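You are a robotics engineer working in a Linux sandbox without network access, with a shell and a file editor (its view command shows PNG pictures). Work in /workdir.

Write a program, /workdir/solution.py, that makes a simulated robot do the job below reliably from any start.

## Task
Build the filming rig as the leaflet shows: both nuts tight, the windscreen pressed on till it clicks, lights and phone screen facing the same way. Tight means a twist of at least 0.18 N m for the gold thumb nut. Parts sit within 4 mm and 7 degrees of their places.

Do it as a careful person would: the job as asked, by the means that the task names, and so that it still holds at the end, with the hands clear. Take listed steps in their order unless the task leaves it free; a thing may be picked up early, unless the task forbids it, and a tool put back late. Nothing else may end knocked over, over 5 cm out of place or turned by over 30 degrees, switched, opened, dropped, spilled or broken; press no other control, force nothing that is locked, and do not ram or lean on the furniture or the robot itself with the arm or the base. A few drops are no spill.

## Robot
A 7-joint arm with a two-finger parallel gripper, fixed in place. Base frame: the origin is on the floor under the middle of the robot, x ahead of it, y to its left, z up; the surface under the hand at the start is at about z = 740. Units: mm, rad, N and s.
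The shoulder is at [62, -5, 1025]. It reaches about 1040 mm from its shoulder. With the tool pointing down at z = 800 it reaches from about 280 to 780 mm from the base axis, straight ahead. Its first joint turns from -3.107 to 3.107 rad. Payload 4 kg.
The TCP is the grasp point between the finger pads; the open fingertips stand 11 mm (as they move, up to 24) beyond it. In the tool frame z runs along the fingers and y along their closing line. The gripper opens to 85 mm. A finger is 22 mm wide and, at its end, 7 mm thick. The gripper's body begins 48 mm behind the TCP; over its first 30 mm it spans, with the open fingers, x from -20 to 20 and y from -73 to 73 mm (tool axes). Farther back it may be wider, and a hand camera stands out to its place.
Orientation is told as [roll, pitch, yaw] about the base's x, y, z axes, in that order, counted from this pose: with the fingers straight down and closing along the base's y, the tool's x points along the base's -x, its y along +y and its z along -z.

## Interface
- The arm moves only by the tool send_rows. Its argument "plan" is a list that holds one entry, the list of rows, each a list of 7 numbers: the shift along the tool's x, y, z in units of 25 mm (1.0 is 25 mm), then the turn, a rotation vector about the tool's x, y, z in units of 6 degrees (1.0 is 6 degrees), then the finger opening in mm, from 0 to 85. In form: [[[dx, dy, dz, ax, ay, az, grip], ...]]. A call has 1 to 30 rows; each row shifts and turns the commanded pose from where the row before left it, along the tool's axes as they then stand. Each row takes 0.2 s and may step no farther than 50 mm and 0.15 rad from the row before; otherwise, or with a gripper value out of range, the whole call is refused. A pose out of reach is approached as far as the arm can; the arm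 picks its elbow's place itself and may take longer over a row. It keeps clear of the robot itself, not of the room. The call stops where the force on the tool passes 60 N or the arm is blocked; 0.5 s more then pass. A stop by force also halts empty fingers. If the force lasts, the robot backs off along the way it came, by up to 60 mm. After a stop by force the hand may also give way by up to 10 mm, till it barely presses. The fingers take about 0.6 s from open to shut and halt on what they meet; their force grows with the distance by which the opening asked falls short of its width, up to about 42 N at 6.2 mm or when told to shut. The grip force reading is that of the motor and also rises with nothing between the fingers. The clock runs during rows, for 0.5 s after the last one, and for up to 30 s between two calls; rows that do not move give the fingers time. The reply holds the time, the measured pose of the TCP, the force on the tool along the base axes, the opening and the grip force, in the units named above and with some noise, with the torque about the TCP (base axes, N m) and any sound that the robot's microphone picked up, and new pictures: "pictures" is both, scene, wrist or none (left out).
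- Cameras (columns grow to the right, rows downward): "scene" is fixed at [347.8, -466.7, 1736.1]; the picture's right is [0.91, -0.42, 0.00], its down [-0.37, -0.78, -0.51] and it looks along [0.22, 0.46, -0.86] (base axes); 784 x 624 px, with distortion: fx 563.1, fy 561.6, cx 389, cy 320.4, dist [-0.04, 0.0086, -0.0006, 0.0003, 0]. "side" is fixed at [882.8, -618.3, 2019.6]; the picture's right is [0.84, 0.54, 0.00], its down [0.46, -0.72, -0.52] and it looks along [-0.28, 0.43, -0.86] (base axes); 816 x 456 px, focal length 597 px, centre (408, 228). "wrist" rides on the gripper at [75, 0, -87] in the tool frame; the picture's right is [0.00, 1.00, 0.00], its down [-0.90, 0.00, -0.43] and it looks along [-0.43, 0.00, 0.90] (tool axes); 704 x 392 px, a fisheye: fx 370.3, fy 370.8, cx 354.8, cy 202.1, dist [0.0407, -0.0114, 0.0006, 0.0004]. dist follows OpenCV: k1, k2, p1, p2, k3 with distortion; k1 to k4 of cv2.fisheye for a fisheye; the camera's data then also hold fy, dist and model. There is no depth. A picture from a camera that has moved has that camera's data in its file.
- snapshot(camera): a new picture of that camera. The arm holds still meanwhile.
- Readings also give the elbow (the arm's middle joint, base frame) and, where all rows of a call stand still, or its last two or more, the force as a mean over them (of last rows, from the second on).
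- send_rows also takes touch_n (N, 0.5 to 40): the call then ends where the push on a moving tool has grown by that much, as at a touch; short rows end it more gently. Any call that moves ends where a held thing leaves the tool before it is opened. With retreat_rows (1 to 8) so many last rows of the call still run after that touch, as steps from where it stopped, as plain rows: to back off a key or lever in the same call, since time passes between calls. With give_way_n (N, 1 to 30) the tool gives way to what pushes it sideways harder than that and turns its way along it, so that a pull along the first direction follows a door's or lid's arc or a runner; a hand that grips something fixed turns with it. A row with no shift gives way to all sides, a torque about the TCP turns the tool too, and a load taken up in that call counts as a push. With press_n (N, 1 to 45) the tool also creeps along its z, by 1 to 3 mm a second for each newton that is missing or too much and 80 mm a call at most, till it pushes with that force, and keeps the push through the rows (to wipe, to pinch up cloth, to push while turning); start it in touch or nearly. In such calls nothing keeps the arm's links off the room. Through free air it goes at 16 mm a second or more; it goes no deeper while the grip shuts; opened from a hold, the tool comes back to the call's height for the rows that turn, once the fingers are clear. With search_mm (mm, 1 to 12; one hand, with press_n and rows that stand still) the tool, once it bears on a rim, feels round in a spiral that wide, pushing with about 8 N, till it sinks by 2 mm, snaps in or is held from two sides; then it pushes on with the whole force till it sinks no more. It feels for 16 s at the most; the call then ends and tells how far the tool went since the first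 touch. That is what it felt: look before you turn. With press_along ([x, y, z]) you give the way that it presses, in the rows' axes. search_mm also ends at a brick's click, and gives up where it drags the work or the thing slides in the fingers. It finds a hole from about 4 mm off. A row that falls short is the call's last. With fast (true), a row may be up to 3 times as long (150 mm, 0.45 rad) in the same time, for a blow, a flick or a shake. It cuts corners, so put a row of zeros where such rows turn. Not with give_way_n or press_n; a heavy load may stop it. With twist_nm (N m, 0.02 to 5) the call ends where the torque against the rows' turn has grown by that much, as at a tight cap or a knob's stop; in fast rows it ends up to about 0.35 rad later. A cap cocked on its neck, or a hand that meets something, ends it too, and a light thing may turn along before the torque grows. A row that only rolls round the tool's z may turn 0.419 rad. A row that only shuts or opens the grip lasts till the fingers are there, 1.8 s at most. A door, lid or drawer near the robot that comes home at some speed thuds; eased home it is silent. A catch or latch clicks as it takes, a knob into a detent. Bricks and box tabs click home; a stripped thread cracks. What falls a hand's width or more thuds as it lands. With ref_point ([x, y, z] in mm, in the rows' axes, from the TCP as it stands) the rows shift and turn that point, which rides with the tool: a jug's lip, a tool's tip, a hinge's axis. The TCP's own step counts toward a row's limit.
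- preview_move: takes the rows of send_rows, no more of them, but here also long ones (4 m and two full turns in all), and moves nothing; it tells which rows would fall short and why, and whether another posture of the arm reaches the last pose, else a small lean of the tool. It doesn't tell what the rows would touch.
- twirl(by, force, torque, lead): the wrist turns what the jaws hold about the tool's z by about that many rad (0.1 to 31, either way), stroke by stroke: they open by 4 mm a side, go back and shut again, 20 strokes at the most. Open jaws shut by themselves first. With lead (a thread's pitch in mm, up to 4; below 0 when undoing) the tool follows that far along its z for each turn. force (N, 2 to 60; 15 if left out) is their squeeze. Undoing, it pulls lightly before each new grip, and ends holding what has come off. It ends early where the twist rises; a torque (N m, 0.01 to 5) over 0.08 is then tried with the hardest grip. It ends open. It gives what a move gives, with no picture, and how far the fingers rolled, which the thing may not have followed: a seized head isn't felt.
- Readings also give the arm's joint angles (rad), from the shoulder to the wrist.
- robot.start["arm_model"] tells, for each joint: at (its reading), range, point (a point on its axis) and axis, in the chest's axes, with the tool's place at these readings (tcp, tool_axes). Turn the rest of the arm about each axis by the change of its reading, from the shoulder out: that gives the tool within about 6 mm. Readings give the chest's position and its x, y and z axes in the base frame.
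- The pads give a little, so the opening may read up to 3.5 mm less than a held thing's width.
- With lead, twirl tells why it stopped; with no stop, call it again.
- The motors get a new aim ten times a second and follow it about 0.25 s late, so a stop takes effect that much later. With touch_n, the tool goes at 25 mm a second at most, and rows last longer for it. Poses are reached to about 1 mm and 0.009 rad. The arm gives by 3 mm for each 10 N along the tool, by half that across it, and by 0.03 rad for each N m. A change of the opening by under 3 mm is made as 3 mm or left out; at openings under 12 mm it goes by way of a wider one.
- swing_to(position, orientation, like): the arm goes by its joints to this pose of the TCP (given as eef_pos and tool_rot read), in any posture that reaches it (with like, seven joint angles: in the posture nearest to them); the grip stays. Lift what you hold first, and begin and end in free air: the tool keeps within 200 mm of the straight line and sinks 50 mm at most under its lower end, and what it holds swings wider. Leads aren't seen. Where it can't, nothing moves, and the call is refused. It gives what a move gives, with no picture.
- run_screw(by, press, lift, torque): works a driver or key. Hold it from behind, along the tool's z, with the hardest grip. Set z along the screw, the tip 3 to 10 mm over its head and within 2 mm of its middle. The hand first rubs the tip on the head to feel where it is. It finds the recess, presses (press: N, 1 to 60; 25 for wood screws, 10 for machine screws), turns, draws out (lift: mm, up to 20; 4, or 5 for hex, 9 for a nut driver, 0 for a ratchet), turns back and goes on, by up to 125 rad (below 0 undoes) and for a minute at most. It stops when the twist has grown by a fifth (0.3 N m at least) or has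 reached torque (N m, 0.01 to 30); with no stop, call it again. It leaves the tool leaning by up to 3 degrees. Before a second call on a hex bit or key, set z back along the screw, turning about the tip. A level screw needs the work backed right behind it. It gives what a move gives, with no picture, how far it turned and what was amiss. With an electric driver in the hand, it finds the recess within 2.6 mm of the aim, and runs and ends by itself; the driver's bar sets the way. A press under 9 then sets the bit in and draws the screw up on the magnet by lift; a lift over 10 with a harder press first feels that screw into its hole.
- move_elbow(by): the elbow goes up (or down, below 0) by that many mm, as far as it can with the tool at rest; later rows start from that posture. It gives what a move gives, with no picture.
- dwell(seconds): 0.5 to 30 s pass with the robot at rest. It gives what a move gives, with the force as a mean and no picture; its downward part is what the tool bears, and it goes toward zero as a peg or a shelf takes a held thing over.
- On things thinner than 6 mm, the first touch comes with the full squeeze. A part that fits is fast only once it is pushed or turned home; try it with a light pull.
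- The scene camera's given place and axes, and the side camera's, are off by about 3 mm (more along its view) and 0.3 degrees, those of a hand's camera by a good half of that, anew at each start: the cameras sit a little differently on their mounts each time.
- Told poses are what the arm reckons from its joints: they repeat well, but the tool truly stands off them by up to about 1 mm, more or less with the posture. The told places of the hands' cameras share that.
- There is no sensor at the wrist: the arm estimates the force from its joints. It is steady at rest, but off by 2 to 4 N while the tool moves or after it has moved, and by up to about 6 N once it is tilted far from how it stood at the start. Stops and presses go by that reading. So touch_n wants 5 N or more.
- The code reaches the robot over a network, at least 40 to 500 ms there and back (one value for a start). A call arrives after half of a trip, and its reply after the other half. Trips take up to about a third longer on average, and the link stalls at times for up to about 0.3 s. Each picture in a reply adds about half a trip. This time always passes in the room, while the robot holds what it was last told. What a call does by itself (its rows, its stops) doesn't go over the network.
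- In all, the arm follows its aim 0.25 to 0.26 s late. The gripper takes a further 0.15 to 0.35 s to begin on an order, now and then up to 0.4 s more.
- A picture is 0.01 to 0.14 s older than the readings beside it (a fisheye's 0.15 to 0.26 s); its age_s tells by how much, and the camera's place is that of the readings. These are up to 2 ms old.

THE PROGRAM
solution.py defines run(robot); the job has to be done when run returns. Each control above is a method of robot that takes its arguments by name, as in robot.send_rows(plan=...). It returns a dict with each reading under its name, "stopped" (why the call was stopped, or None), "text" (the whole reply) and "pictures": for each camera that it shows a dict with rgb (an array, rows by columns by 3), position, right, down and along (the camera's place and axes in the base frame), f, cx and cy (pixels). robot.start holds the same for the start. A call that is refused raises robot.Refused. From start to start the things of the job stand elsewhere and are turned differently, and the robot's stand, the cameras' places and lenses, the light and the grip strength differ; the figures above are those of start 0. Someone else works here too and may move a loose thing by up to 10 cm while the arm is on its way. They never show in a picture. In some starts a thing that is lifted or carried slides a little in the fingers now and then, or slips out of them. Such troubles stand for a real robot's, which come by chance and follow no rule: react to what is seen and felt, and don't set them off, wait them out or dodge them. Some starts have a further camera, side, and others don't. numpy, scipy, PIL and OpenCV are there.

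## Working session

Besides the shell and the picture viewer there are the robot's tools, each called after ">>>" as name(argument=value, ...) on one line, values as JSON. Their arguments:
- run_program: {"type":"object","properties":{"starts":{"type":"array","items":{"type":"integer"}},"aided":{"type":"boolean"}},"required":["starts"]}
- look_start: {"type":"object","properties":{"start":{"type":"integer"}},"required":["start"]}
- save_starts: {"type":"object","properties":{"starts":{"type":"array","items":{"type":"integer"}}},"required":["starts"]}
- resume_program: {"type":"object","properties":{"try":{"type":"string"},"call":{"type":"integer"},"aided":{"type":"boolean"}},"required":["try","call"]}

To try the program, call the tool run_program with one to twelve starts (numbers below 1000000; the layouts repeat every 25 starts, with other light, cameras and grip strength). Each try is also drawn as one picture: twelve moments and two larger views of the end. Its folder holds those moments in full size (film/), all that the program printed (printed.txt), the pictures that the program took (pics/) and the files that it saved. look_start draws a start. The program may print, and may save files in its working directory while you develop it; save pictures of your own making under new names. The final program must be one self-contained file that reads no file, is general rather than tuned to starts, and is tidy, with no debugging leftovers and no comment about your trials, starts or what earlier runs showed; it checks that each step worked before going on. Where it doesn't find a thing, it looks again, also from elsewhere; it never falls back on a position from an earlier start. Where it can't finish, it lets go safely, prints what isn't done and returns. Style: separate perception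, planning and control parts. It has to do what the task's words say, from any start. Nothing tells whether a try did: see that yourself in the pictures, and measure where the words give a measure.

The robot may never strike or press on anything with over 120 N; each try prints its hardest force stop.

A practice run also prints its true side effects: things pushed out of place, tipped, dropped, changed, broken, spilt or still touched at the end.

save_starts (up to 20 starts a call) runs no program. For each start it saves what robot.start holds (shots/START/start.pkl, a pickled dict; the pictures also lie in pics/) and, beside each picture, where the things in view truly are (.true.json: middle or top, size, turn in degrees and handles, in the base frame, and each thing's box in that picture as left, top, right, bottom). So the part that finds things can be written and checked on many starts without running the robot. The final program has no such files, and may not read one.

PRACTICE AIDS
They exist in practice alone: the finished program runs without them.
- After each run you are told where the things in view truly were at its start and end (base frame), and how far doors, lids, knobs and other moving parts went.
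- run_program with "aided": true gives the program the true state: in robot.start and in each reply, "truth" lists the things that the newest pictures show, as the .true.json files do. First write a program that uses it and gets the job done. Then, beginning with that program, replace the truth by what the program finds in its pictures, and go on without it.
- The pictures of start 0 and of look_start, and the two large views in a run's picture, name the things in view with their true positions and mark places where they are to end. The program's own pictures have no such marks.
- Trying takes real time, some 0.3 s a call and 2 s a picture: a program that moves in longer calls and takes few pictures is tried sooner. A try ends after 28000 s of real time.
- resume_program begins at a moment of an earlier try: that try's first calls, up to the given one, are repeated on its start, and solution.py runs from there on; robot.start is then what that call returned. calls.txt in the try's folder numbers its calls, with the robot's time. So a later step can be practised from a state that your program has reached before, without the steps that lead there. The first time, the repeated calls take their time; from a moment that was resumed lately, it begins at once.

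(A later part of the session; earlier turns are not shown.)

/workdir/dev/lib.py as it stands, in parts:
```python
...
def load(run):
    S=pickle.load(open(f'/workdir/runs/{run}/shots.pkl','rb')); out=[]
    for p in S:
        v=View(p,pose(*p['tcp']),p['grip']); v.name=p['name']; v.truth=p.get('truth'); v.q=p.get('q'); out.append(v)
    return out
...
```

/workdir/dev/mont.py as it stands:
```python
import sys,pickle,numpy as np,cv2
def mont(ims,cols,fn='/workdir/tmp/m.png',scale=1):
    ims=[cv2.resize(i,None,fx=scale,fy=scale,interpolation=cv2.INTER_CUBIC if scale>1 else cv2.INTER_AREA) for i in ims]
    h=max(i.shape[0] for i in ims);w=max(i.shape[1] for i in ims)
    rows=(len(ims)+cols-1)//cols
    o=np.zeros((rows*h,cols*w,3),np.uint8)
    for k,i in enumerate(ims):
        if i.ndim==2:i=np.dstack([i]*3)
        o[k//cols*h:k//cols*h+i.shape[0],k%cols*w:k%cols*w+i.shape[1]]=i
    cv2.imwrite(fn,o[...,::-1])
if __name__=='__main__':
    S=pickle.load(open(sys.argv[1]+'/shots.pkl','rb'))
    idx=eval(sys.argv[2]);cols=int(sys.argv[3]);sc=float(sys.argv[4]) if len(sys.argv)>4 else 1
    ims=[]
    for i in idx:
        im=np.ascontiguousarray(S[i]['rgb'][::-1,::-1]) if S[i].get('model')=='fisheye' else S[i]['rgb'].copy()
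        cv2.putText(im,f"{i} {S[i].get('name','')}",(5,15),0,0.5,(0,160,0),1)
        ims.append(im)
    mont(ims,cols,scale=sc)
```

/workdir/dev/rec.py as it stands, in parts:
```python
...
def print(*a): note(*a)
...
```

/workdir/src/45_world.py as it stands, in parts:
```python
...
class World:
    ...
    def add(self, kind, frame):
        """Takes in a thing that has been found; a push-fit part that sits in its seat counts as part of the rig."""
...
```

```bash
cd /workdir; export OMP_NUM_THREADS=1 OPENBLAS_NUM_THREADS=1; python3 - <<'P'
import pickle,numpy as np,glob
np.set_printoptions(precision=2,suppress=True,linewidth=200)
for f in sorted(glob.glob('runs/0[234]*/log.pkl')):
    L=pickle.load(open(f,'rb'))['log']
    seen=set(); sc=L[0][2]['pictures'].get('scene',{}).get('position')
    for i,e in enumerate(L):
        if e and isinstance(e[2],str) and e[0]=='swing_to':
            key=tuple(np.round(e[1]['like'],1))
            if key not in seen:
                seen.add(key); print(f[5:17],i,np.round(e[1]['position']),np.round(e[1]['like'],2),e[2][:25], np.round(sc))
        elif e and not isinstance(e[2],str) and "robot's body" in e[2].get('text',''):
            key=tuple(np.round(e[2]['joint angles'],0))
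            if key not in seen:
                seen.add(key); print(f[5:17],i,'BODY',np.round(e[2]['eef_pos']),np.round(e[2]['joint angles'],2), e[2]['elbow'], np.round(sc))
P
ls runs/043_start264/film | head -20
```

```text
020_start113 12 [ 324. -244. 1056.] [-0.75 -0.22  0.    2.15 -0.    0.67  0.  ] it found no way there; no [ 283.  621. 1672.]
020_start114 12 [ 376. -173. 1056.] [-0.5  -0.22  0.    2.15 -0.    0.67  0.  ] it found no way there; no [ 240. -891. 1794.]
020_start115 12 [ 395. -128. 1056.] [-0.36 -0.22  0.    2.15 -0.    0.67  0.  ] it found no way there; no [  10. -869. 1584.]
020_start117 12 [ 303. -265. 1056.] [-0.83 -0.22  0.    2.15 -0.    0.67  0.  ] it found no way there; no [ 119.  527. 1705.]
020_start119 12 [ 361. -196. 1056.] [-0.58 -0.22  0.    2.15  0.    0.67  0.  ] it found no way there; no [ 219. -266. 1692.]
020_start120 12 [ 315. -253. 1056.] [-0.78 -0.22  0.    2.15  0.    0.67 -0.  ] it found no way there; no [ -38. -483. 1494.]
020_start121 12 [ 377. -171. 1056.] [-0.49 -0.22  0.    2.15 -0.    0.67  0.  ] it found no way there; no [  -12. -1035.  1609.]
020_start122 12 [ 370. -182. 1056.] [-0.53 -0.22  0.    2.15 -0.    0.67  0.  ] it found no way there; no [ 123. -655. 1443.]
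021_start125 12 [ 317. -251. 1057.] [-0.77 -0.22  0.    2.15  0.    0.67 -0.  ] it found no way there; no [ -71.  616. 1512.]
021_start126 12 [ 375. -172. 1056.] [-0.5  -0.22  0.    2.15 -0.    0.67  0.  ] it found no way there; no [ 329. -471. 1609.]
021_start130 9 [ 397. -123. 1056.] [-0.35 -0.22  0.    2.15 -0.    0.67  0.  ] it found no way there; no [ 127. -519. 1738.]
021_start130 13 [ 290. -275. 1056.] [-0.88 -0.22  0.    2.15 -0.    0.67  0.  ] it found no way there; no [ 127. -519. 1738.]
021_start142 12 [ 344. -219. 1056.] [-0.66 -0.22  0.    2.15  0.    0.67 -0.  ] it found no way there; no [  80. -709. 2010.]
022_start125 12 [ 317. -251. 1057.] [-0.77 -0.22  0.    2.15  0.    0.67 -0.  ] it found no way there; no [ -71.  616. 1512.]
022_start125 544 [ 557. -314. 1108.] [-0.56  0.32  0.    1.38  0.    0.96 -0.  ] it found no way there; no [ -71.  616. 1512.]
022_start142 12 [ 344. -220. 1056.] [-0.66 -0.22  0.    2.15  0.    0.67 -0.  ] it found no way there; no [  80. -709. 2010.]
023_start125 12 [ 317. -251. 1057.] [-0.77 -0.22  0.    2.15  0.    0.67 -0.  ] it found no way there; no [ -71.  616. 1512.]
023_start126 12 [ 375. -172. 1056.] [-0.5  -0.22  0.    2.15 -0.    0.67  0.  ] it found no way there; no [ 329. -471. 1609.]
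023_start130 9 [ 397. -123. 1056.] [-0.35 -0.22  0.    2.15 -0.    0.67  0.  ] it found no way there; no [ 127. -519. 1738.]
023_start130 13 [ 290. -275. 1056.] [-0.88 -0.22  0.    2.15 -0.    0.67  0.  ] it found no way there; no [ 127. -519. 1738.]
023_start142 12 [ 344. -220. 1056.] [-0.66 -0.22  0.    2.15  0.    0.67 -0.  ] it found no way there; no [  80. -709. 2010.]
023_start149 12 [ 307. -260. 1056.] [-0.81 -0.22  0.    2.15 -0.    0.67  0.  ] it found no way there; no [ 114.  352. 1671.]
024_start150 12 [ 377. -170. 1056.] [-0.49 -0.22  0.    2.15  0.    0.67 -0.  ] it found no way there; no [   -4. -1185.  1998.]
024_start151 12 [ 374. -174. 1056.] [-0.51 -0.22  0.    2.15 -0.    0.67  0.  ] it found no way there; no [ -90. -969. 2038.]
024_start151 150 [ 235. -415. 1231.] [-0.7   0.13  0.    1.39  0.73  1.5   0.16] it found no way there; no [ -90. -969. 2038.]
024_start151 153 [ 412.   28. 1231.] [-0.03  0.17  0.    1.08 -0.13  1.94 -1.18] it found no way there; no [ -90. -969. 2038.]
024_start151 251 [ 271. -303. 1336.] [-0.57 -0.25  0.    1.4   0.48  1.39  0.26] it found no way there; no [ -90. -969. 2038.]
024_start154 70 [ 685.  -35. 1133.] [0.19 0.39 0.   1.33 0.63 0.99 1.23] it found no way there; no [ 381. -669. 1504.]
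024_start154 76 [ 607.  388. 1154.] [0.73 0.31 0.   1.52 0.54 0.47 2.47] it found no way there; no [ 381. -669. 1504.]
024_start161 12 [ 363. -194. 1056.] [-0.57 -0.22  0.    2.15 -0.    0.67  0.  ] it found no way there; no [ 453. -594. 1654.]
024_start168 171 [  75.  382. 1248.] [ 1.53  0.22  0.    0.95  0.    1.97 -0.07] it found no way there; no [ 533. -220. 1651.]
024_start168 211 [ 156.  362. 1247.] [ 1.31  0.2   0.    0.98 -0.    1.96  1.13] it found no way there; no [ 533. -220. 1651.]
024_start171 12 [ 371. -182. 1056.] [-0.53 -0.22  0.    2.15 -0.    0.67  0.  ] it found no way there; no [ 196. -815. 1402.]
025_start126 12 [ 375. -172. 1056.] [-0.5  -0.22  0.    2.15 -0.    0.67  0.  ] it found no way there; no [ 329. -471. 1609.]
025_start142 12 [ 344. -220. 1056.] [-0.66 -0.22  0.    2.15  0.    0.67 -0.  ] it found no way there; no [  80. -709. 2010.]
025_start149 12 [ 307. -260. 1056.] [-0.81 -0.22  0.    2.15 -0.    0.67  0.  ] it found no way there; no [ 114.  352. 1671.]
025_start151 12 [ 374. -174. 1056.] [-0.51 -0.22  0.    2.15 -0.    0.67  0.  ] it found no way there; no [ -90. -969. 2038.]
025_start154 269 BODY [ 364. -192. 1067.] [-0.54 -0.23  0.02  2.13  0.01  0.71 -0.  ] [-24.0, 44.1, 1435.2] [ 381. -669. 1504.]
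028_start168 66 [ 272.  286. 1308.] [1.65 0.12 0.   1.31 0.97 1.96 1.44] it found no way there; no [ 533. -220. 1651.]
028_start168 67 BODY [ 295.  276. 1307.] [ 0.94  0.18 -0.8   1.29  1.07  2.04  1.19] [107.1, 51.9, 1439.9] [ 533. -220. 1651.]
028_start168 337 [ 704.  219. 1308.] [0.78 0.82 0.   0.47 1.29 1.64 1.8 ] it found no way there; no [ 533. -220. 1651.]
028_start168 342 [ 459.   99. 1308.] [ 0.84  0.06  0.    1.29  0.84  1.68 -0.34] it found no way there; no [ 533. -220. 1651.]
028_start168 346 [ 704.  219. 1308.] [0.77 0.83 0.   0.43 1.27 1.65 1.84] it found no way there; no [ 533. -220. 1651.]
028_start168 421 [ 272.  287. 1308.] [ 1.83 -0.11  0.    1.71  1.14  1.7   1.45] it found no way there; no [ 533. -220. 1651.]
028_start168 423 BODY [ 272.  287. 1232.] [ 2.55 -0.01  0.76  1.86  1.09  1.69  1.18] [63.0, 5.8, 1445.9] [ 533. -220. 1651.]
028_start168 424 [ 450.  329. 1251.] [1.27 0.37 0.   1.31 1.11 1.64 1.39] it found no way there; no [ 533. -220. 1651.]
029_start202 9 [ 405. -104. 1056.] [-0.29 -0.22  0.    2.15  0.    0.67 -0.  ] it found no way there; no [ 164.  604. 1623.]
029_start202 13 [ 307. -262. 1056.] [-0.82 -0.22  0.    2.15 -0.    0.67  0.  ] it found no way there; no [ 164.  604. 1623.]
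029_start203 12 [ 399. -118. 1056.] [-0.34 -0.22  0.    2.15  0.    0.67 -0.  ] it found no way there; no [ 507. -636. 1407.]
029_start204 12 [ 337. -228. 1056.] [-0.69 -0.22  0.    2.15  0.    0.67 -0.  ] it found no way there; no [ 115.  610. 1554.]
029_start205 12 [ 297. -271. 1056.] [-0.85 -0.22  0.    2.15  0.    0.67 -0.  ] it found no way there; no [ 116.  510. 1723.]
029_start206 3 [ 362.  129. 1147.] [-0.63 -0.44 -0.68  1.85 -0.33  1.2  -1.09] it found no way there; no [ 434. -952. 1706.]
029_start206 64 [682. 278. 917.] [ 0.41  1.07  0.    0.49 -0.03  1.59 -1.18] it found no way there; no [ 434. -952. 1706.]
029_start207 3 [ 369.  147. 1168.] [-0.65 -0.44 -0.72  1.78 -0.33  1.23 -1.15] it found no way there; no [  53. -619. 1409.]
029_start207 15 [ 384. -159. 1056.] [-0.46 -0.22  0.    2.15 -0.    0.67  0.  ] it found no way there; no [  53. -619. 1409.]
029_start208 12 [ 394. -134. 1056.] [-0.38 -0.22  0.    2.15  0.    0.67 -0.  ] it found no way there; no [  184. -1097.  1556.]
029_start208 378 [ 404.  -41. 1038.] [-0.31 -0.21  0.    2.21 -0.35  0.68  0.67] it found no way there; no [  184. -1097.  1556.]
029_start209 12 [ 343. -222. 1056.] [-0.66 -0.22  0.    2.15 -0.    0.67  0.  ] it found no way there; no [ 317.  644. 1670.]
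029_start209 206 [242. 275. 926.] [ 1.83  0.41  0.    2.44  1.22  1.01 -2.8 ] it found no way there; no [ 317.  644. 1670.]
029_start209 208 BODY [242. 275. 878.] [ 1.71  0.59 -0.15  2.46  1.36  1.03 -3.05] [33.0, 233.0, 1374.0] [ 317.  644. 1670.]
029_start210 12 [ 358. -201. 1056.] [-0.6  -0.22  0.    2.15  0.    0.67 -0.  ] it found no way there; no [ 189. -546. 1665.]
029_start211 12 [ 352. -210. 1056.] [-0.63 -0.22  0.    2.15  0.    0.67  0.  ] it found no way there; no [ 172. -650. 1996.]
030_start212 12 [ 321. -246. 1056.] [-0.76 -0.22  0.    2.15  0.    0.67 -0.  ] it found no way there; no [-108.  546. 1557.]
030_start213 12 [ 393. -135. 1056.] [-0.38 -0.22  0.    2.15  0.    0.67 -0.  ] it found no way there; no [  12. -848. 1631.]
030_start214 12 [ 356. -204. 1056.] [-0.6  -0.22  0.    2.15 -0.    0.67  0.  ] it found no way there; no [-130. -754. 1739.]
030_start215 12 [ 380. -165. 1056.] [-0.48 -0.22  0.    2.15 -0.    0.67  0.  ] it found no way there; no [ 142.  665. 1720.]
030_start216 135 [ -16. -672. 1205.] [-1.34  0.71  0.    0.65  0.81  1.53  0.32] it found no way there; no [-259. -797. 1591.]
030_start216 139 [ 295. -311. 1175.] [-0.92  0.2   0.    1.21  0.    1.74 -1.63] it found no way there; no [-259. -797. 1591.]
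030_start217 12 [ 329. -239. 1057.] [-0.72 -0.22  0.    2.15  0.    0.67 -0.  ] it found no way there; no [  78.  482. 1716.]
030_start219 11 [ 376. -171. 1056.] [-0.5  -0.22  0.    2.15 -0.    0.67  0.  ] it found no way there; no [  41. -336. 1550.]
030_start220 12 [ 319. -248. 1056.] [-0.77 -0.22  0.    2.15 -0.    0.67  0.  ] it found no way there; no [ 103. -391. 1666.]
031_start221 12 [ 361. -197. 1056.] [-0.58 -0.22  0.    2.15 -0.    0.67  0.  ] it found no way there; no [ -122. -1016.  2199.]
031_start221 244 [ 313. -347. 1424.] [-0.56  0.02  0.    0.86  0.54  1.66  0.34] it found no way there; no [ -122. -1016.  2199.]
031_start221 248 [ 578. -323. 1424.] [-0.15  0.43  0.    0.58  0.89  1.5   2.33] it found no way there; no [ -122. -1016.  2199.]
031_start221 382 [ 451. -129. 1370.] [-0.42 -0.02  0.    0.97 -0.13  1.63 -0.96] it found no way there; no [ -122. -1016.  2199.]
031_start221 444 [ 452. -130. 1375.] [-0.4  -0.01  0.    0.94 -0.11  1.65 -0.98] it found no way there; no [ -122. -1016.  2199.]
031_start222 12 [ 343. -223. 1056.] [-0.67 -0.22  0.    2.15  0.    0.67 -0.  ] it found no way there; no [ 129.  666. 1710.]
031_start224 12 [ 229. -317. 1056.] [-1.08 -0.22  0.    2.15  0.    0.67 -0.  ] it found no way there; no [ 216.  473. 1646.]
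031_start224 118 [ 439. -450. 1108.] [-0.87  0.32  0.    1.38 -0.    0.96  0.  ] it found no way there; no [ 216.  473. 1646.]
031_start224 763 [ 494. -216. 1045.] [ 0.09  0.52  0.    1.64  0.97  1.42 -0.42] it found no way there; no [ 216.  473. 1646.]
031_start225 12 [ 355. -204. 1056.] [-0.61 -0.22  0.    2.15 -0.    0.67  0.  ] it found no way there; no [ 417. -606. 1635.]
031_start226 12 [ 406.  -97. 1056.] [-0.27 -0.22  0.    2.15  0.    0.67 -0.  ] it found no way there; no [ 744. -623. 1420.]
032_start227 12 [ 352. -209. 1056.] [-0.62 -0.22  0.    2.15 -0.    0.67  0.  ] it found no way there; no [ 101. -339. 1629.]
032_start228 305 [ 195.  482. 1108.] [1.74 0.3  0.   1.6  0.83 1.25 1.43] it found no way there; no [ 861. -421. 1588.]
032_start229 12 [ 366. -188. 1056.] [-0.55 -0.22  0.    2.15 -0.    0.67  0.  ] it found no way there; no [ 114. -600. 1412.]
032_start230 12 [ 309. -258. 1057.] [-0.8  -0.22  0.    2.15  0.    0.67 -0.  ] it found no way there; no [ 183. -818. 1471.]
032_start231 12 [ 379. -166. 1057.] [-0.48 -0.22  0.    2.15  0.    0.67 -0.  ] it found no way there; no [  58. -873. 1645.]
032_start231 55 [681. 278. 918.] [ 0.41  1.08  0.    0.48 -0.03  1.6  -1.18] it found no way there; no [  58. -873. 1645.]
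032_start232 9 [ 403. -110. 1056.] [-0.31 -0.22  0.    2.15 -0.    0.67  0.  ] it found no way there; no [ 112.  610. 1686.]
032_start232 13 [ 301. -267. 1056.] [-0.84 -0.22  0.    2.15  0.    0.67  0.  ] it found no way there; no [ 112.  610. 1686.]
033_start233 12 [ 352. -210. 1056.] [-0.63 -0.22  0.    2.15  0.    0.67 -0.  ] it found no way there; no [ 104. -911. 1781.]
033_start234 12 [ 337. -230. 1056.] [-0.69 -0.22  0.    2.15 -0.    0.67  0.  ] it found no way there; no [ 140.  631. 1601.]
033_start235 12 [ 322. -246. 1056.] [-0.75 -0.22  0.    2.15  0.    0.67  0.  ] it found no way there; no [ 258. -506. 1723.]
033_start236 12 [ 367. -186. 1056.] [-0.54 -0.22  0.    2.15  0.    0.67 -0.  ] it found no way there; no [ 501. -686. 1556.]
033_start237 12 [ 375. -174. 1056.] [-0.51 -0.22  0.    2.15  0.    0.67 -0.  ] it found no way there; no [  100. -1288.  1933.]
033_start237 417 [ 715.  169. 1021.] [ 0.14  0.97  0.    0.41 -0.25  1.7  -1.78] it found no way there; no [  100. -1288.  1933.]
033_start238 12 [ 336. -230. 1057.] [-0.7  -0.22  0.    2.15  0.    0.67 -0.  ] it found no way there; no [ 135.  546. 1659.]
033_start239 12 [ 377. -171. 1056.] [-0.5  -0.22  0.    2.15  0.    0.67 -0.  ] it found no way there; no [ -108. -1133.  1996.]
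033_start240 12 [ 357. -204. 1057.] [-0.6  -0.22  0.    2.15  0.    0.67  0.  ] it found no way there; no [ 210. -423. 1652.]
038_start242 9 [ 391. -141. 1056.] [-0.4  -0.22  0.    2.15  0.    0.67 -0.  ] it found no way there; no [ 301.  571. 1727.]
038_start242 13 [ 276. -287. 1056.] [-0.93 -0.22  0.    2.15 -0.    0.67  0.  ] it found no way there; no [ 301.  571. 1727.]
038_start244 12 [ 366. -189. 1056.] [-0.55 -0.22  0.    2.15  0.    0.67 -0.  ] it found no way there; no [  47. -474. 1402.]
038_start245 11 [ 349. -213. 1056.] [-0.64 -0.22  0.    2.15  0.    0.67 -0.  ] it found no way there; no [ 176. -368. 1713.]
038_start246 12 [ 363. -196. 1056.] [-0.57 -0.22  0.    2.15  0.    0.67 -0.  ] it found no way there; no [  22. -830. 1868.]
038_start247 12 [ 332. -235. 1057.] [-0.71 -0.22  0.    2.15 -0.    0.67  0.  ] it found no way there; no [ 214. -694. 1449.]
039_start242 9 [ 391. -141. 1056.] [-0.4  -0.22  0.    2.15  0.    0.67 -0.  ] it found no way there; no [ 301.  571. 1727.]
039_start242 13 [ 276. -287. 1056.] [-0.93 -0.22  0.    2.15 -0.    0.67  0.  ] it found no way there; no [ 301.  571. 1727.]
039_start244 12 [ 366. -189. 1057.] [-0.55 -0.22  0.    2.15  0.    0.67 -0.  ] it found no way there; no [  47. -474. 1402.]
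039_start245 11 [ 349. -213. 1056.] [-0.64 -0.22  0.    2.15  0.    0.67 -0.  ] it found no way there; no [ 176. -368. 1713.]
039_start246 12 [ 363. -196. 1056.] [-0.57 -0.22  0.    2.15  0.    0.67 -0.  ] it found no way there; no [  22. -830. 1868.]
039_start247 12 [ 332. -235. 1057.] [-0.71 -0.22  0.    2.15 -0.    0.67  0.  ] it found no way there; no [ 214. -694. 1449.]
040_start248 11 [ 372. -180. 1056.] [-0.52 -0.22  0.    2.15  0.    0.67 -0.  ] it found no way there; no [ 130. -310. 1710.]
040_start249 12 [ 318. -251. 1056.] [-0.77 -0.22  0.    2.15 -0.    0.67  0.  ] it found no way there; no [  14. -662. 1384.]
040_start250 12 [ 328. -239. 1056.] [-0.73 -0.22  0.    2.15 -0.    0.67  0.  ] it found no way there; no [ 124.  504. 1733.]
040_start251 12 [ 363. -192. 1057.] [-0.56 -0.22  0.    2.15 -0.    0.67  0.  ] it found no way there; no [  54. -430. 1500.]
040_start252 12 [ 359. -199. 1056.] [-0.59 -0.22  0.    2.15  0.    0.67 -0.  ] it found no way there; no [ 309. -463. 1640.]
00_0s.png
01_22s.png
02_94s.png
03_118s.png
04_152s.png
05_192s.png
06_252s.png
07_447s.png
08_659s.png
09_847s.png
10_1101s.png
11_1328s.pngTraceback (most recent call last):
  File "<stdin>", line 4, in <module>
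KeyError: 'log'
```

View /workdir/runs/043_start264/film/01_22s.png

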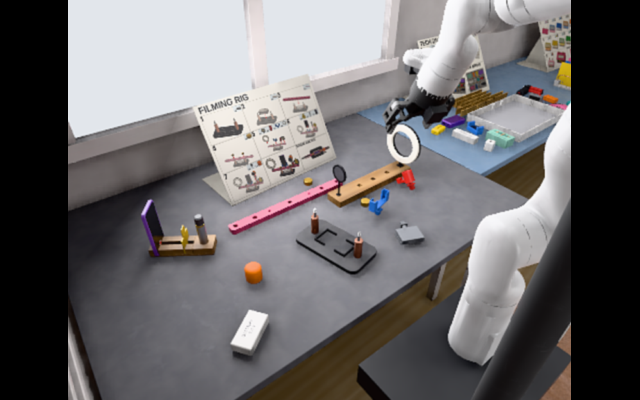

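```bash
cd /workdir; cat dev/replay.py; cat dev/ed.py; sed -n 1,80p dev/lib.py; ls runs/043_start262/pics | head -5; ls runs/043_start262/pics | wc -l
```

```text
# replay(run, own=True) -> runs the try's own solution.py (or the present src) on its recorded replies
import pickle,glob,sys,cv2,numpy as np
sys.path.insert(0,'/workdir/dev')
def full_log(run):
    D=pickle.load(open(f'/workdir/runs/{run}/log.pkl','rb')); L=D['log']
    for cam in ('wrist','scene','side'):
        need=[r['pictures'][cam] for n,k,r in L if not isinstance(r,str) and cam in r['pictures']]
        files=sorted(glob.glob(f'/workdir/runs/{run}/pics/*_{cam}.png'),key=lambda f:int(f.split('/')[-1].split('_')[0]))
        if len(files)!=len(need): print('pics',cam,len(files),len(need))
        for p,f in zip(need[::-1],files[::-1]): p['rgb']=np.ascontiguousarray(cv2.imread(f)[...,::-1])
    return D
class Player:
    class Refused(Exception): pass
    def __init__(s,L,upto): s.L=L;s.i=0;s.start=L[0][2];s.upto=upto
    def __getattr__(s,name):
        def call(**k):
            s.i+=1
            if s.i>=len(s.L) or s.i>s.upto: raise KeyboardInterrupt
            n,k0,r=s.L[s.i]
            if n!=name or set(k)!=set(k0): print('DIVERGED at',s.i,name,n); raise KeyboardInterrupt
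            if isinstance(r,str): raise s.Refused(r)
            return r
        return call
def program(run,own=True):
    G={'__name__':'sol'}; import types; m=types.ModuleType('sol'); sys.modules['sol']=m; G=m.__dict__
    if own: exec(compile(open(f'/workdir/runs/{run}/solution.py').read(),f'/workdir/runs/{run}/solution.py','exec'),G)
    else:
        for f in sorted(glob.glob('/workdir/src/*.py'))+['/workdir/dev/rec.py']: exec(compile(open(f).read(),f,'exec'),G)
        G['STOP']=99
    return G
def replay(run,G,seat=None,upto=1e9,echo=True):
    import base64
    D=full_log(run); P=Player(D['log'],upto); G['STATE']=D['state0']; G['DEV']['echo']=True
    if not echo: G['_print']=lambda *a:None
    if seat is not None:
        n,s=D['states'][seat]; G['STATE']=base64.b64encode(pickle.dumps(s)); P.i=n; P.start={**D['log'][n][2],'pictures':{**D['log'][n][2]['pictures'],'scene':D['log'][0][2]['pictures']['scene']}}; G['DEV']['log']+=[None]*n
    G['run'](P); return G['DEV']['worker']
def ed(p,*pairs):
    p='/workdir/'+(p if '/' in p else 'src/'+p+'.py'); s=open(p).read()
    for a,b in zip(pairs[::2],pairs[1::2]):
        assert s.count(a)==1,(s.count(a),a)
        s=s.replace(a,b)
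    open(p,'w').write(s)
def redef(p,name,new):
    """replace a top-level def/class or a method (name with leading 4 spaces)"""
    import re
    p='/workdir/'+(p if '/' in p else 'src/'+p+'.py'); L=open(p).read().split('\n'); ind=len(name)-len(name.lstrip()); name=name.strip()
    i=[k for k,l in enumerate(L) if re.match(' '*ind+r'(def|class) '+name+r'\b',l)]; assert len(i)==1,(name,i); i=i[0]
    j=i+1
    while j<len(L) and (not L[j].strip() or len(L[j])-len(L[j].lstrip())>ind): j+=1
    while not L[j-1].strip(): j-=1
    if not new.strip():
        while not L[i-1].strip(): i-=1
    L[i:j]=new.strip('\n').split('\n') if new.strip() else []
    open(p,'w').write('\n'.join(L))
import glob,pickle,sys,inspect,json,time
sys.path.insert(0,'/workdir/dev')
from mont import mont
for f in sorted(glob.glob('/workdir/src/*.py')): exec(compile(open(f).read(),f,'exec'))
np.set_printoptions(precision=2,suppress=True,linewidth=170)
def load(run):
    S=pickle.load(open(f'/workdir/runs/{run}/shots.pkl','rb')); out=[]
    for p in S:
        v=View(p,pose(*p['tcp']),p['grip']); v.name=p['name']; v.truth=p.get('truth'); v.q=p.get('q'); out.append(v)
    return out
def overlay(v,items,scale=3,pad=15,crop=True,size=None):
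    P=[]
    for shape,T in items:
        p=apply(T,shape.contours(apply(inv(T),v.eye))[0]); P.append(v.project(p))
    P=np.vstack(P); P=P[v.inside(P,0)]
    if crop and len(P): lo=np.maximum(P.min(0)-pad,0).astype(int); hi=np.minimum(P.max(0)+pad,v.size).astype(int)
    else: lo=np.array([0,0]);hi=v.size
    if size: scale=size/max(hi-lo)
    im=cv2.resize(v.rgb[lo[1]:hi[1],lo[0]:hi[0]],None,fx=scale,fy=scale,interpolation=cv2.INTER_CUBIC)
    for p in (P-lo+.5)*scale-.5: cv2.circle(im,(int(p[0]*16),int(p[1]*16)),14,(0,255,0),-1,cv2.LINE_AA,4)
    return np.ascontiguousarray(im[::-1,::-1]) if v.fisheye else im
def rectify(v,T,o,ex,ey,xr,yr,ppm=8,grid=5):
    xs=np.arange(xr[0],xr[1],1/ppm);ys=np.arange(yr[1],yr[0],-1/ppm)
    P=np.asarray(o,float)+xs[None,:,None]*ex+ys[:,None,None]*ey
    im=cv2.remap(v.rgb,v.project(apply(T,P)).astype(np.float32),None,cv2.INTER_CUBIC)
    for x in range(int(np.ceil(xr[0]/grid))*grid,int(xr[1]),grid):
        for y in range(int(np.ceil(yr[0]/grid))*grid,int(yr[1]),grid):
            c=(int(round((x-xr[0])*ppm)),int(round((yr[1]-y)*ppm)))
            cv2.circle(im,c,2 if x%(2*grid)==0 and y%(2*grid)==0 else 1,(0,200,0),-1)
        if x%(2*grid)==0: cv2.putText(im,str(x),(int((x-xr[0])*ppm)-10,12),0,.4,(0,130,0),1)
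    for y in range(int(np.ceil(yr[0]/grid/2))*2*grid,int(yr[1]),2*grid): cv2.putText(im,str(y),(0,int((yr[1]-y)*ppm)+4),0,.4,(0,130,0),1)
    return im
def flat(x,y,z,yaw): return pose((x,y,z),turn(Z*yaw*DEG))
class Ob:
    def __init__(s,fn,T,views,free='',st=None,**P):
        s.fn=fn;s.T=T;s.T0=T;s.views=views;s.P={k:float(p.default) for k,p in inspect.signature(fn).parameters.items()};s.P.update(P);s.P0=dict(s.P)
        s.free=list(s.P) if free=='*' else free.split(); s.st=springs((20,20,.3),(.003,.003,.2)) if st is None else st
def bundle(obs,he=None,fit_he=True,vs=(0.3,0.001),reaches=(7,5,4,3,2,2,2),psig=1.0,verbose=True):
    views=list({id(v):v for o in obs for v in o.views}.values())
    he=np.zeros(6) if he is None else np.array(he,float); vd={id(v):np.zeros(6) for v in views}
    n=6; vi={}
    for v in views: vi[id(v)]=n;n+=6
    for o in obs: o.i=n;n+=6+len(o.free)
    tw=lambda t:pose(t[:3],turn(t[3:]))
    for reach in reaches:
        for v in views: v.frame=v.told@tw(he)@tw(vd[id(v)]); v.cache.pop('hand',None)
        K=np.zeros((n,n));st=np.zeros(n);C=[];G=[];W=[]
        K[:6,:6]=springs(2.,.006) if fit_he else springs(1e-4,1e-7); st[:6]=he if fit_he else 0
        for v in views: i=vi[id(v)];K[i:i+6,i:i+6]=springs(*vs);st[i:i+6]=vd[id(v)]
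        for o in obs:
            sh=o.fn(**o.P);o.shape=sh; i=o.i;K[i:i+6,i:i+6]=o.st; st[i:i+6]=np.r_[o.T[:3,3]-o.T0[:3,3],rotvec_of(o.T[:3,:3]@o.T0[:3,:3].T)]
            alt=[]
            for j,k in enumerate(o.free):
                K[i+6+j,i+6+j]=psig**-2; st[i+6+j]=o.P[k]-o.P0[k]; alt.append(o.fn(**{**o.P,k:o.P[k]+1e-4}))
            o.sc=[]
            for v in o.views:
                m=match_edges(v,sh,o.T,reach,own_hand=getattr(o,'own',False))
                if not m: continue
                c=np.zeros((len(m.gap),n)); c[:,i:i+6]=twist_columns(m,o.T[:3,3])
                cc=-twist_columns(m,v.eye); Rc=v.frame[:3,:3]; cc=np.hstack([cc[:,:3]@Rc,cc[:,3:]@Rc]); c[:,:6]=cc; c[:,vi[id(v)]:vi[id(v)]+6]=cc
                e=apply(inv(o.T),v.eye); p0=sh.all_contours(e)[0]
                for j,a in enumerate(alt):
                    p1=a.all_contours(e)[0]
                    if len(p1)==len(p0): c[:,i+6+j]=(((p1-p0)[m.number]/1e-4)@o.T[:3,:3].T*m.slope).sum(1)
                C.append(c);G.append(m.gap);W.append(m.weight*m.trust); o.sc.append((m.weight*m.trust*np.exp(-.5*(m.gap/.8)**2)).sum()/m.weight.sum())
        step,N=robust_step(np.vstack(C),np.concatenate(G),np.concatenate(W),.4*reach,K,st)
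        he+=step[:6]
        for v in views: vd[id(v)]+=step[vi[id(v)]:vi[id(v)]+6]
        for o in obs:
            o.T=twisted(o.T,step[o.i:o.i+6],o.T[:3,3])
            for j,k in enumerate(o.free): o.P[k]+=step[o.i+6+j]
    sg=np.sqrt(np.diag(np.linalg.inv(N)))
    for v in views: v.frame=v.told@tw(he)@tw(vd[id(v)]); v.d=vd[id(v)]
    if verbose:
        print('he',he[:3],he[3:]/DEG,'sig',sg[:3],sg[3:6]/DEG,'view rms',np.sqrt((np.array(list(vd.values()))**2).mean(0))*[1,1,1,57,57,57])
        for o in obs:
            o.shape=o.fn(**o.P)
            print(o.fn.__name__,o.T[:3,3],Rotation.from_matrix(o.T[:3,:3]).as_euler('xyz',degrees=True),'score',np.array(o.sc))
            if o.free: print('    ',', '.join(f'{k}={o.P[k]:.2f}'+('?' if sg[o.i+6+j]>.3 else '') for j,k in enumerate(o.free)))
    return he
000_scene.json
000_scene.png
000_side.json
000_side.png
000_wrist.json
382
```

```bash
cd /workdir; for r in 262 263 283; do echo "## $r"; grep -nE "DROPPED|NEAR|Setback|FORCED|SHOVE|Not done" runs/043_start$r/notes.txt | cut -c1-150 | awk '!s[substr($0,index($0,"]"),40)]++' | head -24; done
```

```text
## 262
3:[20]   NEAR fill light 0.41(0.56/0.75/407) [-0.  0.  0.] tilt 90  T[-0.   0.4  1.4] t90
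93:[182]   NEAR fill light 0.39(0.54/0.75/201) [-0.31  0.55  0.9 ] tilt 90  T[ 0.3 -0.2  0.5] t90
95:[184]   NEAR fill light 0.43(0.59/0.75/332) [-0.02 -0.57 -0.49] tilt 90  T[0.2 0.6 1.5] t90
104:[203] Setback: the fill light sits badly in the fingers.
113:[236]   NEAR fill light 0.40(0.55/0.75/393) [1.11 0.59 0.46] tilt 0  T[-0.3 -0.6  0. ] t0
126:[245]   NEAR fill light 0.30(0.46/0.68/174) [ 3.77  5.64 -0.25] tilt 0  T[-3.  -5.7  0.7] t0
128:[247]   NEAR fill light 0.39(0.53/0.75/511) [-0.46  0.14  0.55] tilt 0  T[-0.1 -0.   0.5] t0
164:[321] DROPPED ring light
165:[321] Setback: the ring light slipped out of the fingers.
166:[327]   NEAR ring light 0.18(0.28/0.63/288) [  -1.21    5.07 -155.31] tilt 51  T[  2.5 -10.2  26. ] t0
170:[345]   NEAR ring light 0.21(0.33/0.66/501) [17.47 15.57 13.73] tilt 60  T[ -8.3 -23.8  12.2] t0
171:[345]   NEAR ring light 0.08(0.16/0.49/348) [20.19 36.3  -0.03] tilt 51  T[  82.1 -424.    26.1] t0
172:[345]   NEAR ring light 0.14(0.23/0.61/378) [-27.44  12.49  -3.32] tilt 58  T[-23.8  70.1  29.3] t0
173:[345]   NEAR ring light 0.11(0.17/0.64/197) [ 1.37 18.08 -0.05] tilt 51  T[ 188.4 -802.7   26. ] t0
175:[353]   NEAR ring light 0.39(0.47/0.83/560) [15.98 20.48 24.6 ] tilt 54  T[ -3.8 -11.9   1.3] t0
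176:[353] FORCED ring light takeable True True
177:[353] SHOVE ring light behind [-17.77  53.11   0.  ] 25
179:[358]   NEAR ring light 0.61(0.91/0.75/49) [3.95 2.28 2.51] tilt 55  T[ -7.7 -14.2  -1.2] t0
183:[363]   NEAR ring light 0.17(0.24/0.73/121) [-28.92   2.98 -23.25] tilt 50  T[ 21.2 -17.2  22. ] t0
184:[363] Setback: the ring light is not where it should be.
185:[369]   NEAR ring light 0.30(0.44/0.68/251) [ 1.   -0.16  4.43] tilt 11  T[ -8.7 -14.   -5.7] t0
189:[387]   NEAR ring light 0.21(0.32/0.66/503) [17.14 15.55 13.7 ] tilt 62  T[ -8.2 -23.5  12.2] t0
190:[387]   NEAR ring light 0.12(0.22/0.56/399) [10.96 17.   18.59] tilt 52  T[  90.6 -404.9    7.5] t0
191:[387]   NEAR ring light 0.14(0.23/0.62/370) [-27.55  35.92  -3.26] tilt 58  T[-23.5  68.2  29.1] t0
## 263
18:[54] Setback: the windscreen slipped out of the fingers.
19:[59]   NEAR windscreen 0.75(0.89/0.89/96) [ -0.56  -0.07 -27.11] tilt 0  T[ 1.1  1.  -0.9] t0
100:[209] DROPPED microphone mount
101:[209] Setback: the microphone mount slipped out of the fingers.
102:[215]   NEAR microphone mount 0.78(0.88/0.91/256) [  78.91   53.61 -140.85] tilt 90  T[-0.2  0.6 -0.2] t90
103:[215] FORCED microphone mount takeable True True
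104:[215] SHOVE microphone mount behind [-27.94 -48.53   0.  ] 0
107:[230]   NEAR microphone mount 0.73(0.76/0.99/250) [-25.86 -40.87   0.1 ] tilt 90  T[ 0.5  0.6 -0.4] t90
134:[277]   NEAR fill light 0.42(0.57/0.75/280) [ 0.76  0.38 -0.09] tilt 0  T[0.4 0.5 0.6] t0
197:[394] DROPPED phone
198:[394] Setback: the phone slipped out of the fingers.
199:[400]   NEAR phone 0.20(0.21/1.00/186) [  31.76 -178.5  -198.22] tilt 123  T[-42.9 181.6  31. ] t0
203:[417]   NEAR phone 0.17(0.20/0.89/146) [0.07 0.01 0.  ] tilt 90  T[161.1 583.3  77.5] t0
204:[417]   NEAR phone 0.13(0.20/0.65/412) [-0.75  0.01  0.02] tilt 90  T[-160.3  619.5   77.4] t0
205:[417]   NEAR phone 0.13(0.19/0.68/388) [-17.66  -0.1   -0.11] tilt 90  T[-63.8 618.8  77.2] t0
206:[417]   NEAR phone 0.11(0.18/0.65/376) [ 0.01 -0.01  0.  ] tilt 90  T[ 126.  -500.1   77.8] t0
208:[425]   NEAR phone 0.14(0.21/0.68/231) [-0.01 -0.01 -0.01] tilt 90  T[129.5 617.2  77.9] t0
209:[425]   NEAR phone 0.16(0.23/0.71/511) [31.53 55.01 37.31] tilt 82  T[-164.7  565.3   40.2] t0
210:[425]   NEAR phone 0.12(0.18/0.68/509) [-14.54  -0.14  -0.14] tilt 90  T[-302.1  620.1   77.8] t0
211:[425]   NEAR phone 0.16(0.22/0.72/526) [-60.51  55.4   37.83] tilt 84  T[-169.5  564.8   39.8] t0
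219:[441] DROPPED light filter
220:[441] Setback: the light filter slipped out of the fingers.
221:[448]   NEAR light filter 0.66(0.70/0.96/189) [ -22.47   15.53 -226.94] tilt 90  T[-0.1  0.2 -1.1] t90
225:[466]   NEAR phone 0.17(0.20/0.89/142) [-0.01 -0.    0.  ] tilt 90  T[160.8 583.5  77.5] t0
## 283
7:[25]   NEAR fill light 0.39(0.54/0.75/199) [-0.51 -0.5  -0.01] tilt 90  T[0.9 0.3 0.6] t90
9:[27]   NEAR fill light 0.39(0.54/0.75/341) [1.53 0.09 0.57] tilt 90  T[-0.6  0.4  0.8] t90
87:[166] DROPPED microphone mount
88:[166] Setback: the microphone mount slipped out of the fingers.
89:[172]   NEAR microphone mount 0.64(0.66/0.99/253) [ -12.71    0.26 -140.91] tilt 32  T[0.6 1.3 0. ] t32
90:[172] FORCED microphone mount takeable True True
91:[172] SHOVE microphone mount behind [ 46.42 -31.33   0.  ] 25
94:[189]   NEAR microphone mount 0.73(0.81/0.92/296) [49.21 -5.15 -6.58] tilt 90  T[ 0.   0.8 -0.3] t90
98:[193]   NEAR fill light 0.43(0.59/0.75/258) [ 2.17 -1.94 -0.35] tilt 0  T[ 0.  -0.2  0.8] t0
100:[195]   NEAR fill light 0.42(0.57/0.75/502) [-0.06 -0.12  0.04] tilt 0  T[-0.1 -0.1  1.2] t0
140:[263] SHOVE microphone mount behind [-74.02  52.94   0.  ] 45
143:[281]   NEAR microphone mount 0.66(0.69/0.98/258) [-55.75  40.69   0.23] tilt 90  T[0.5 0.4 0.3] t90
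211:[412] DROPPED light filter
212:[412] Setback: the light filter slipped out of the fingers.
213:[418]   NEAR light filter 0.64(0.69/0.95/259) [ -11.06  -34.37 -228.3 ] tilt 90  T[ 0.2  0.  -1. ] t90
214:[418] FORCED light filter takeable True False
218:[422]   NEAR light filter 0.41(0.63/0.69/110) [-0.38  0.35 -0.37] tilt 90  T[ 0.6 -0.3 -0.6] t90
220:[430] Setback: the fingers missed the light filter.
227:[457]   NEAR rig 0.03(0.10/0.29/1083) [-112.95  -46.39    0.86] tilt 0  T[129.7  45.2 -46.6] t0
277:[457] SHOVE light filter top [-113.64  -54.42    0.  ] 45
279:[461]   NEAR light filter 0.35(0.73/0.51/132) [-0.52 -0.29  0.15] tilt 90  T[ 0.8  0.2 -0.5] t90
281:[478]   NEAR light filter 0.59(0.66/0.93/132) [-115.13  -54.53    0.68] tilt 90  T[ 0.5  0.3 -0.7] t90
303:[529] DROPPED pop shield
304:[529] Setback: the pop shield slipped out of the fingers.
```

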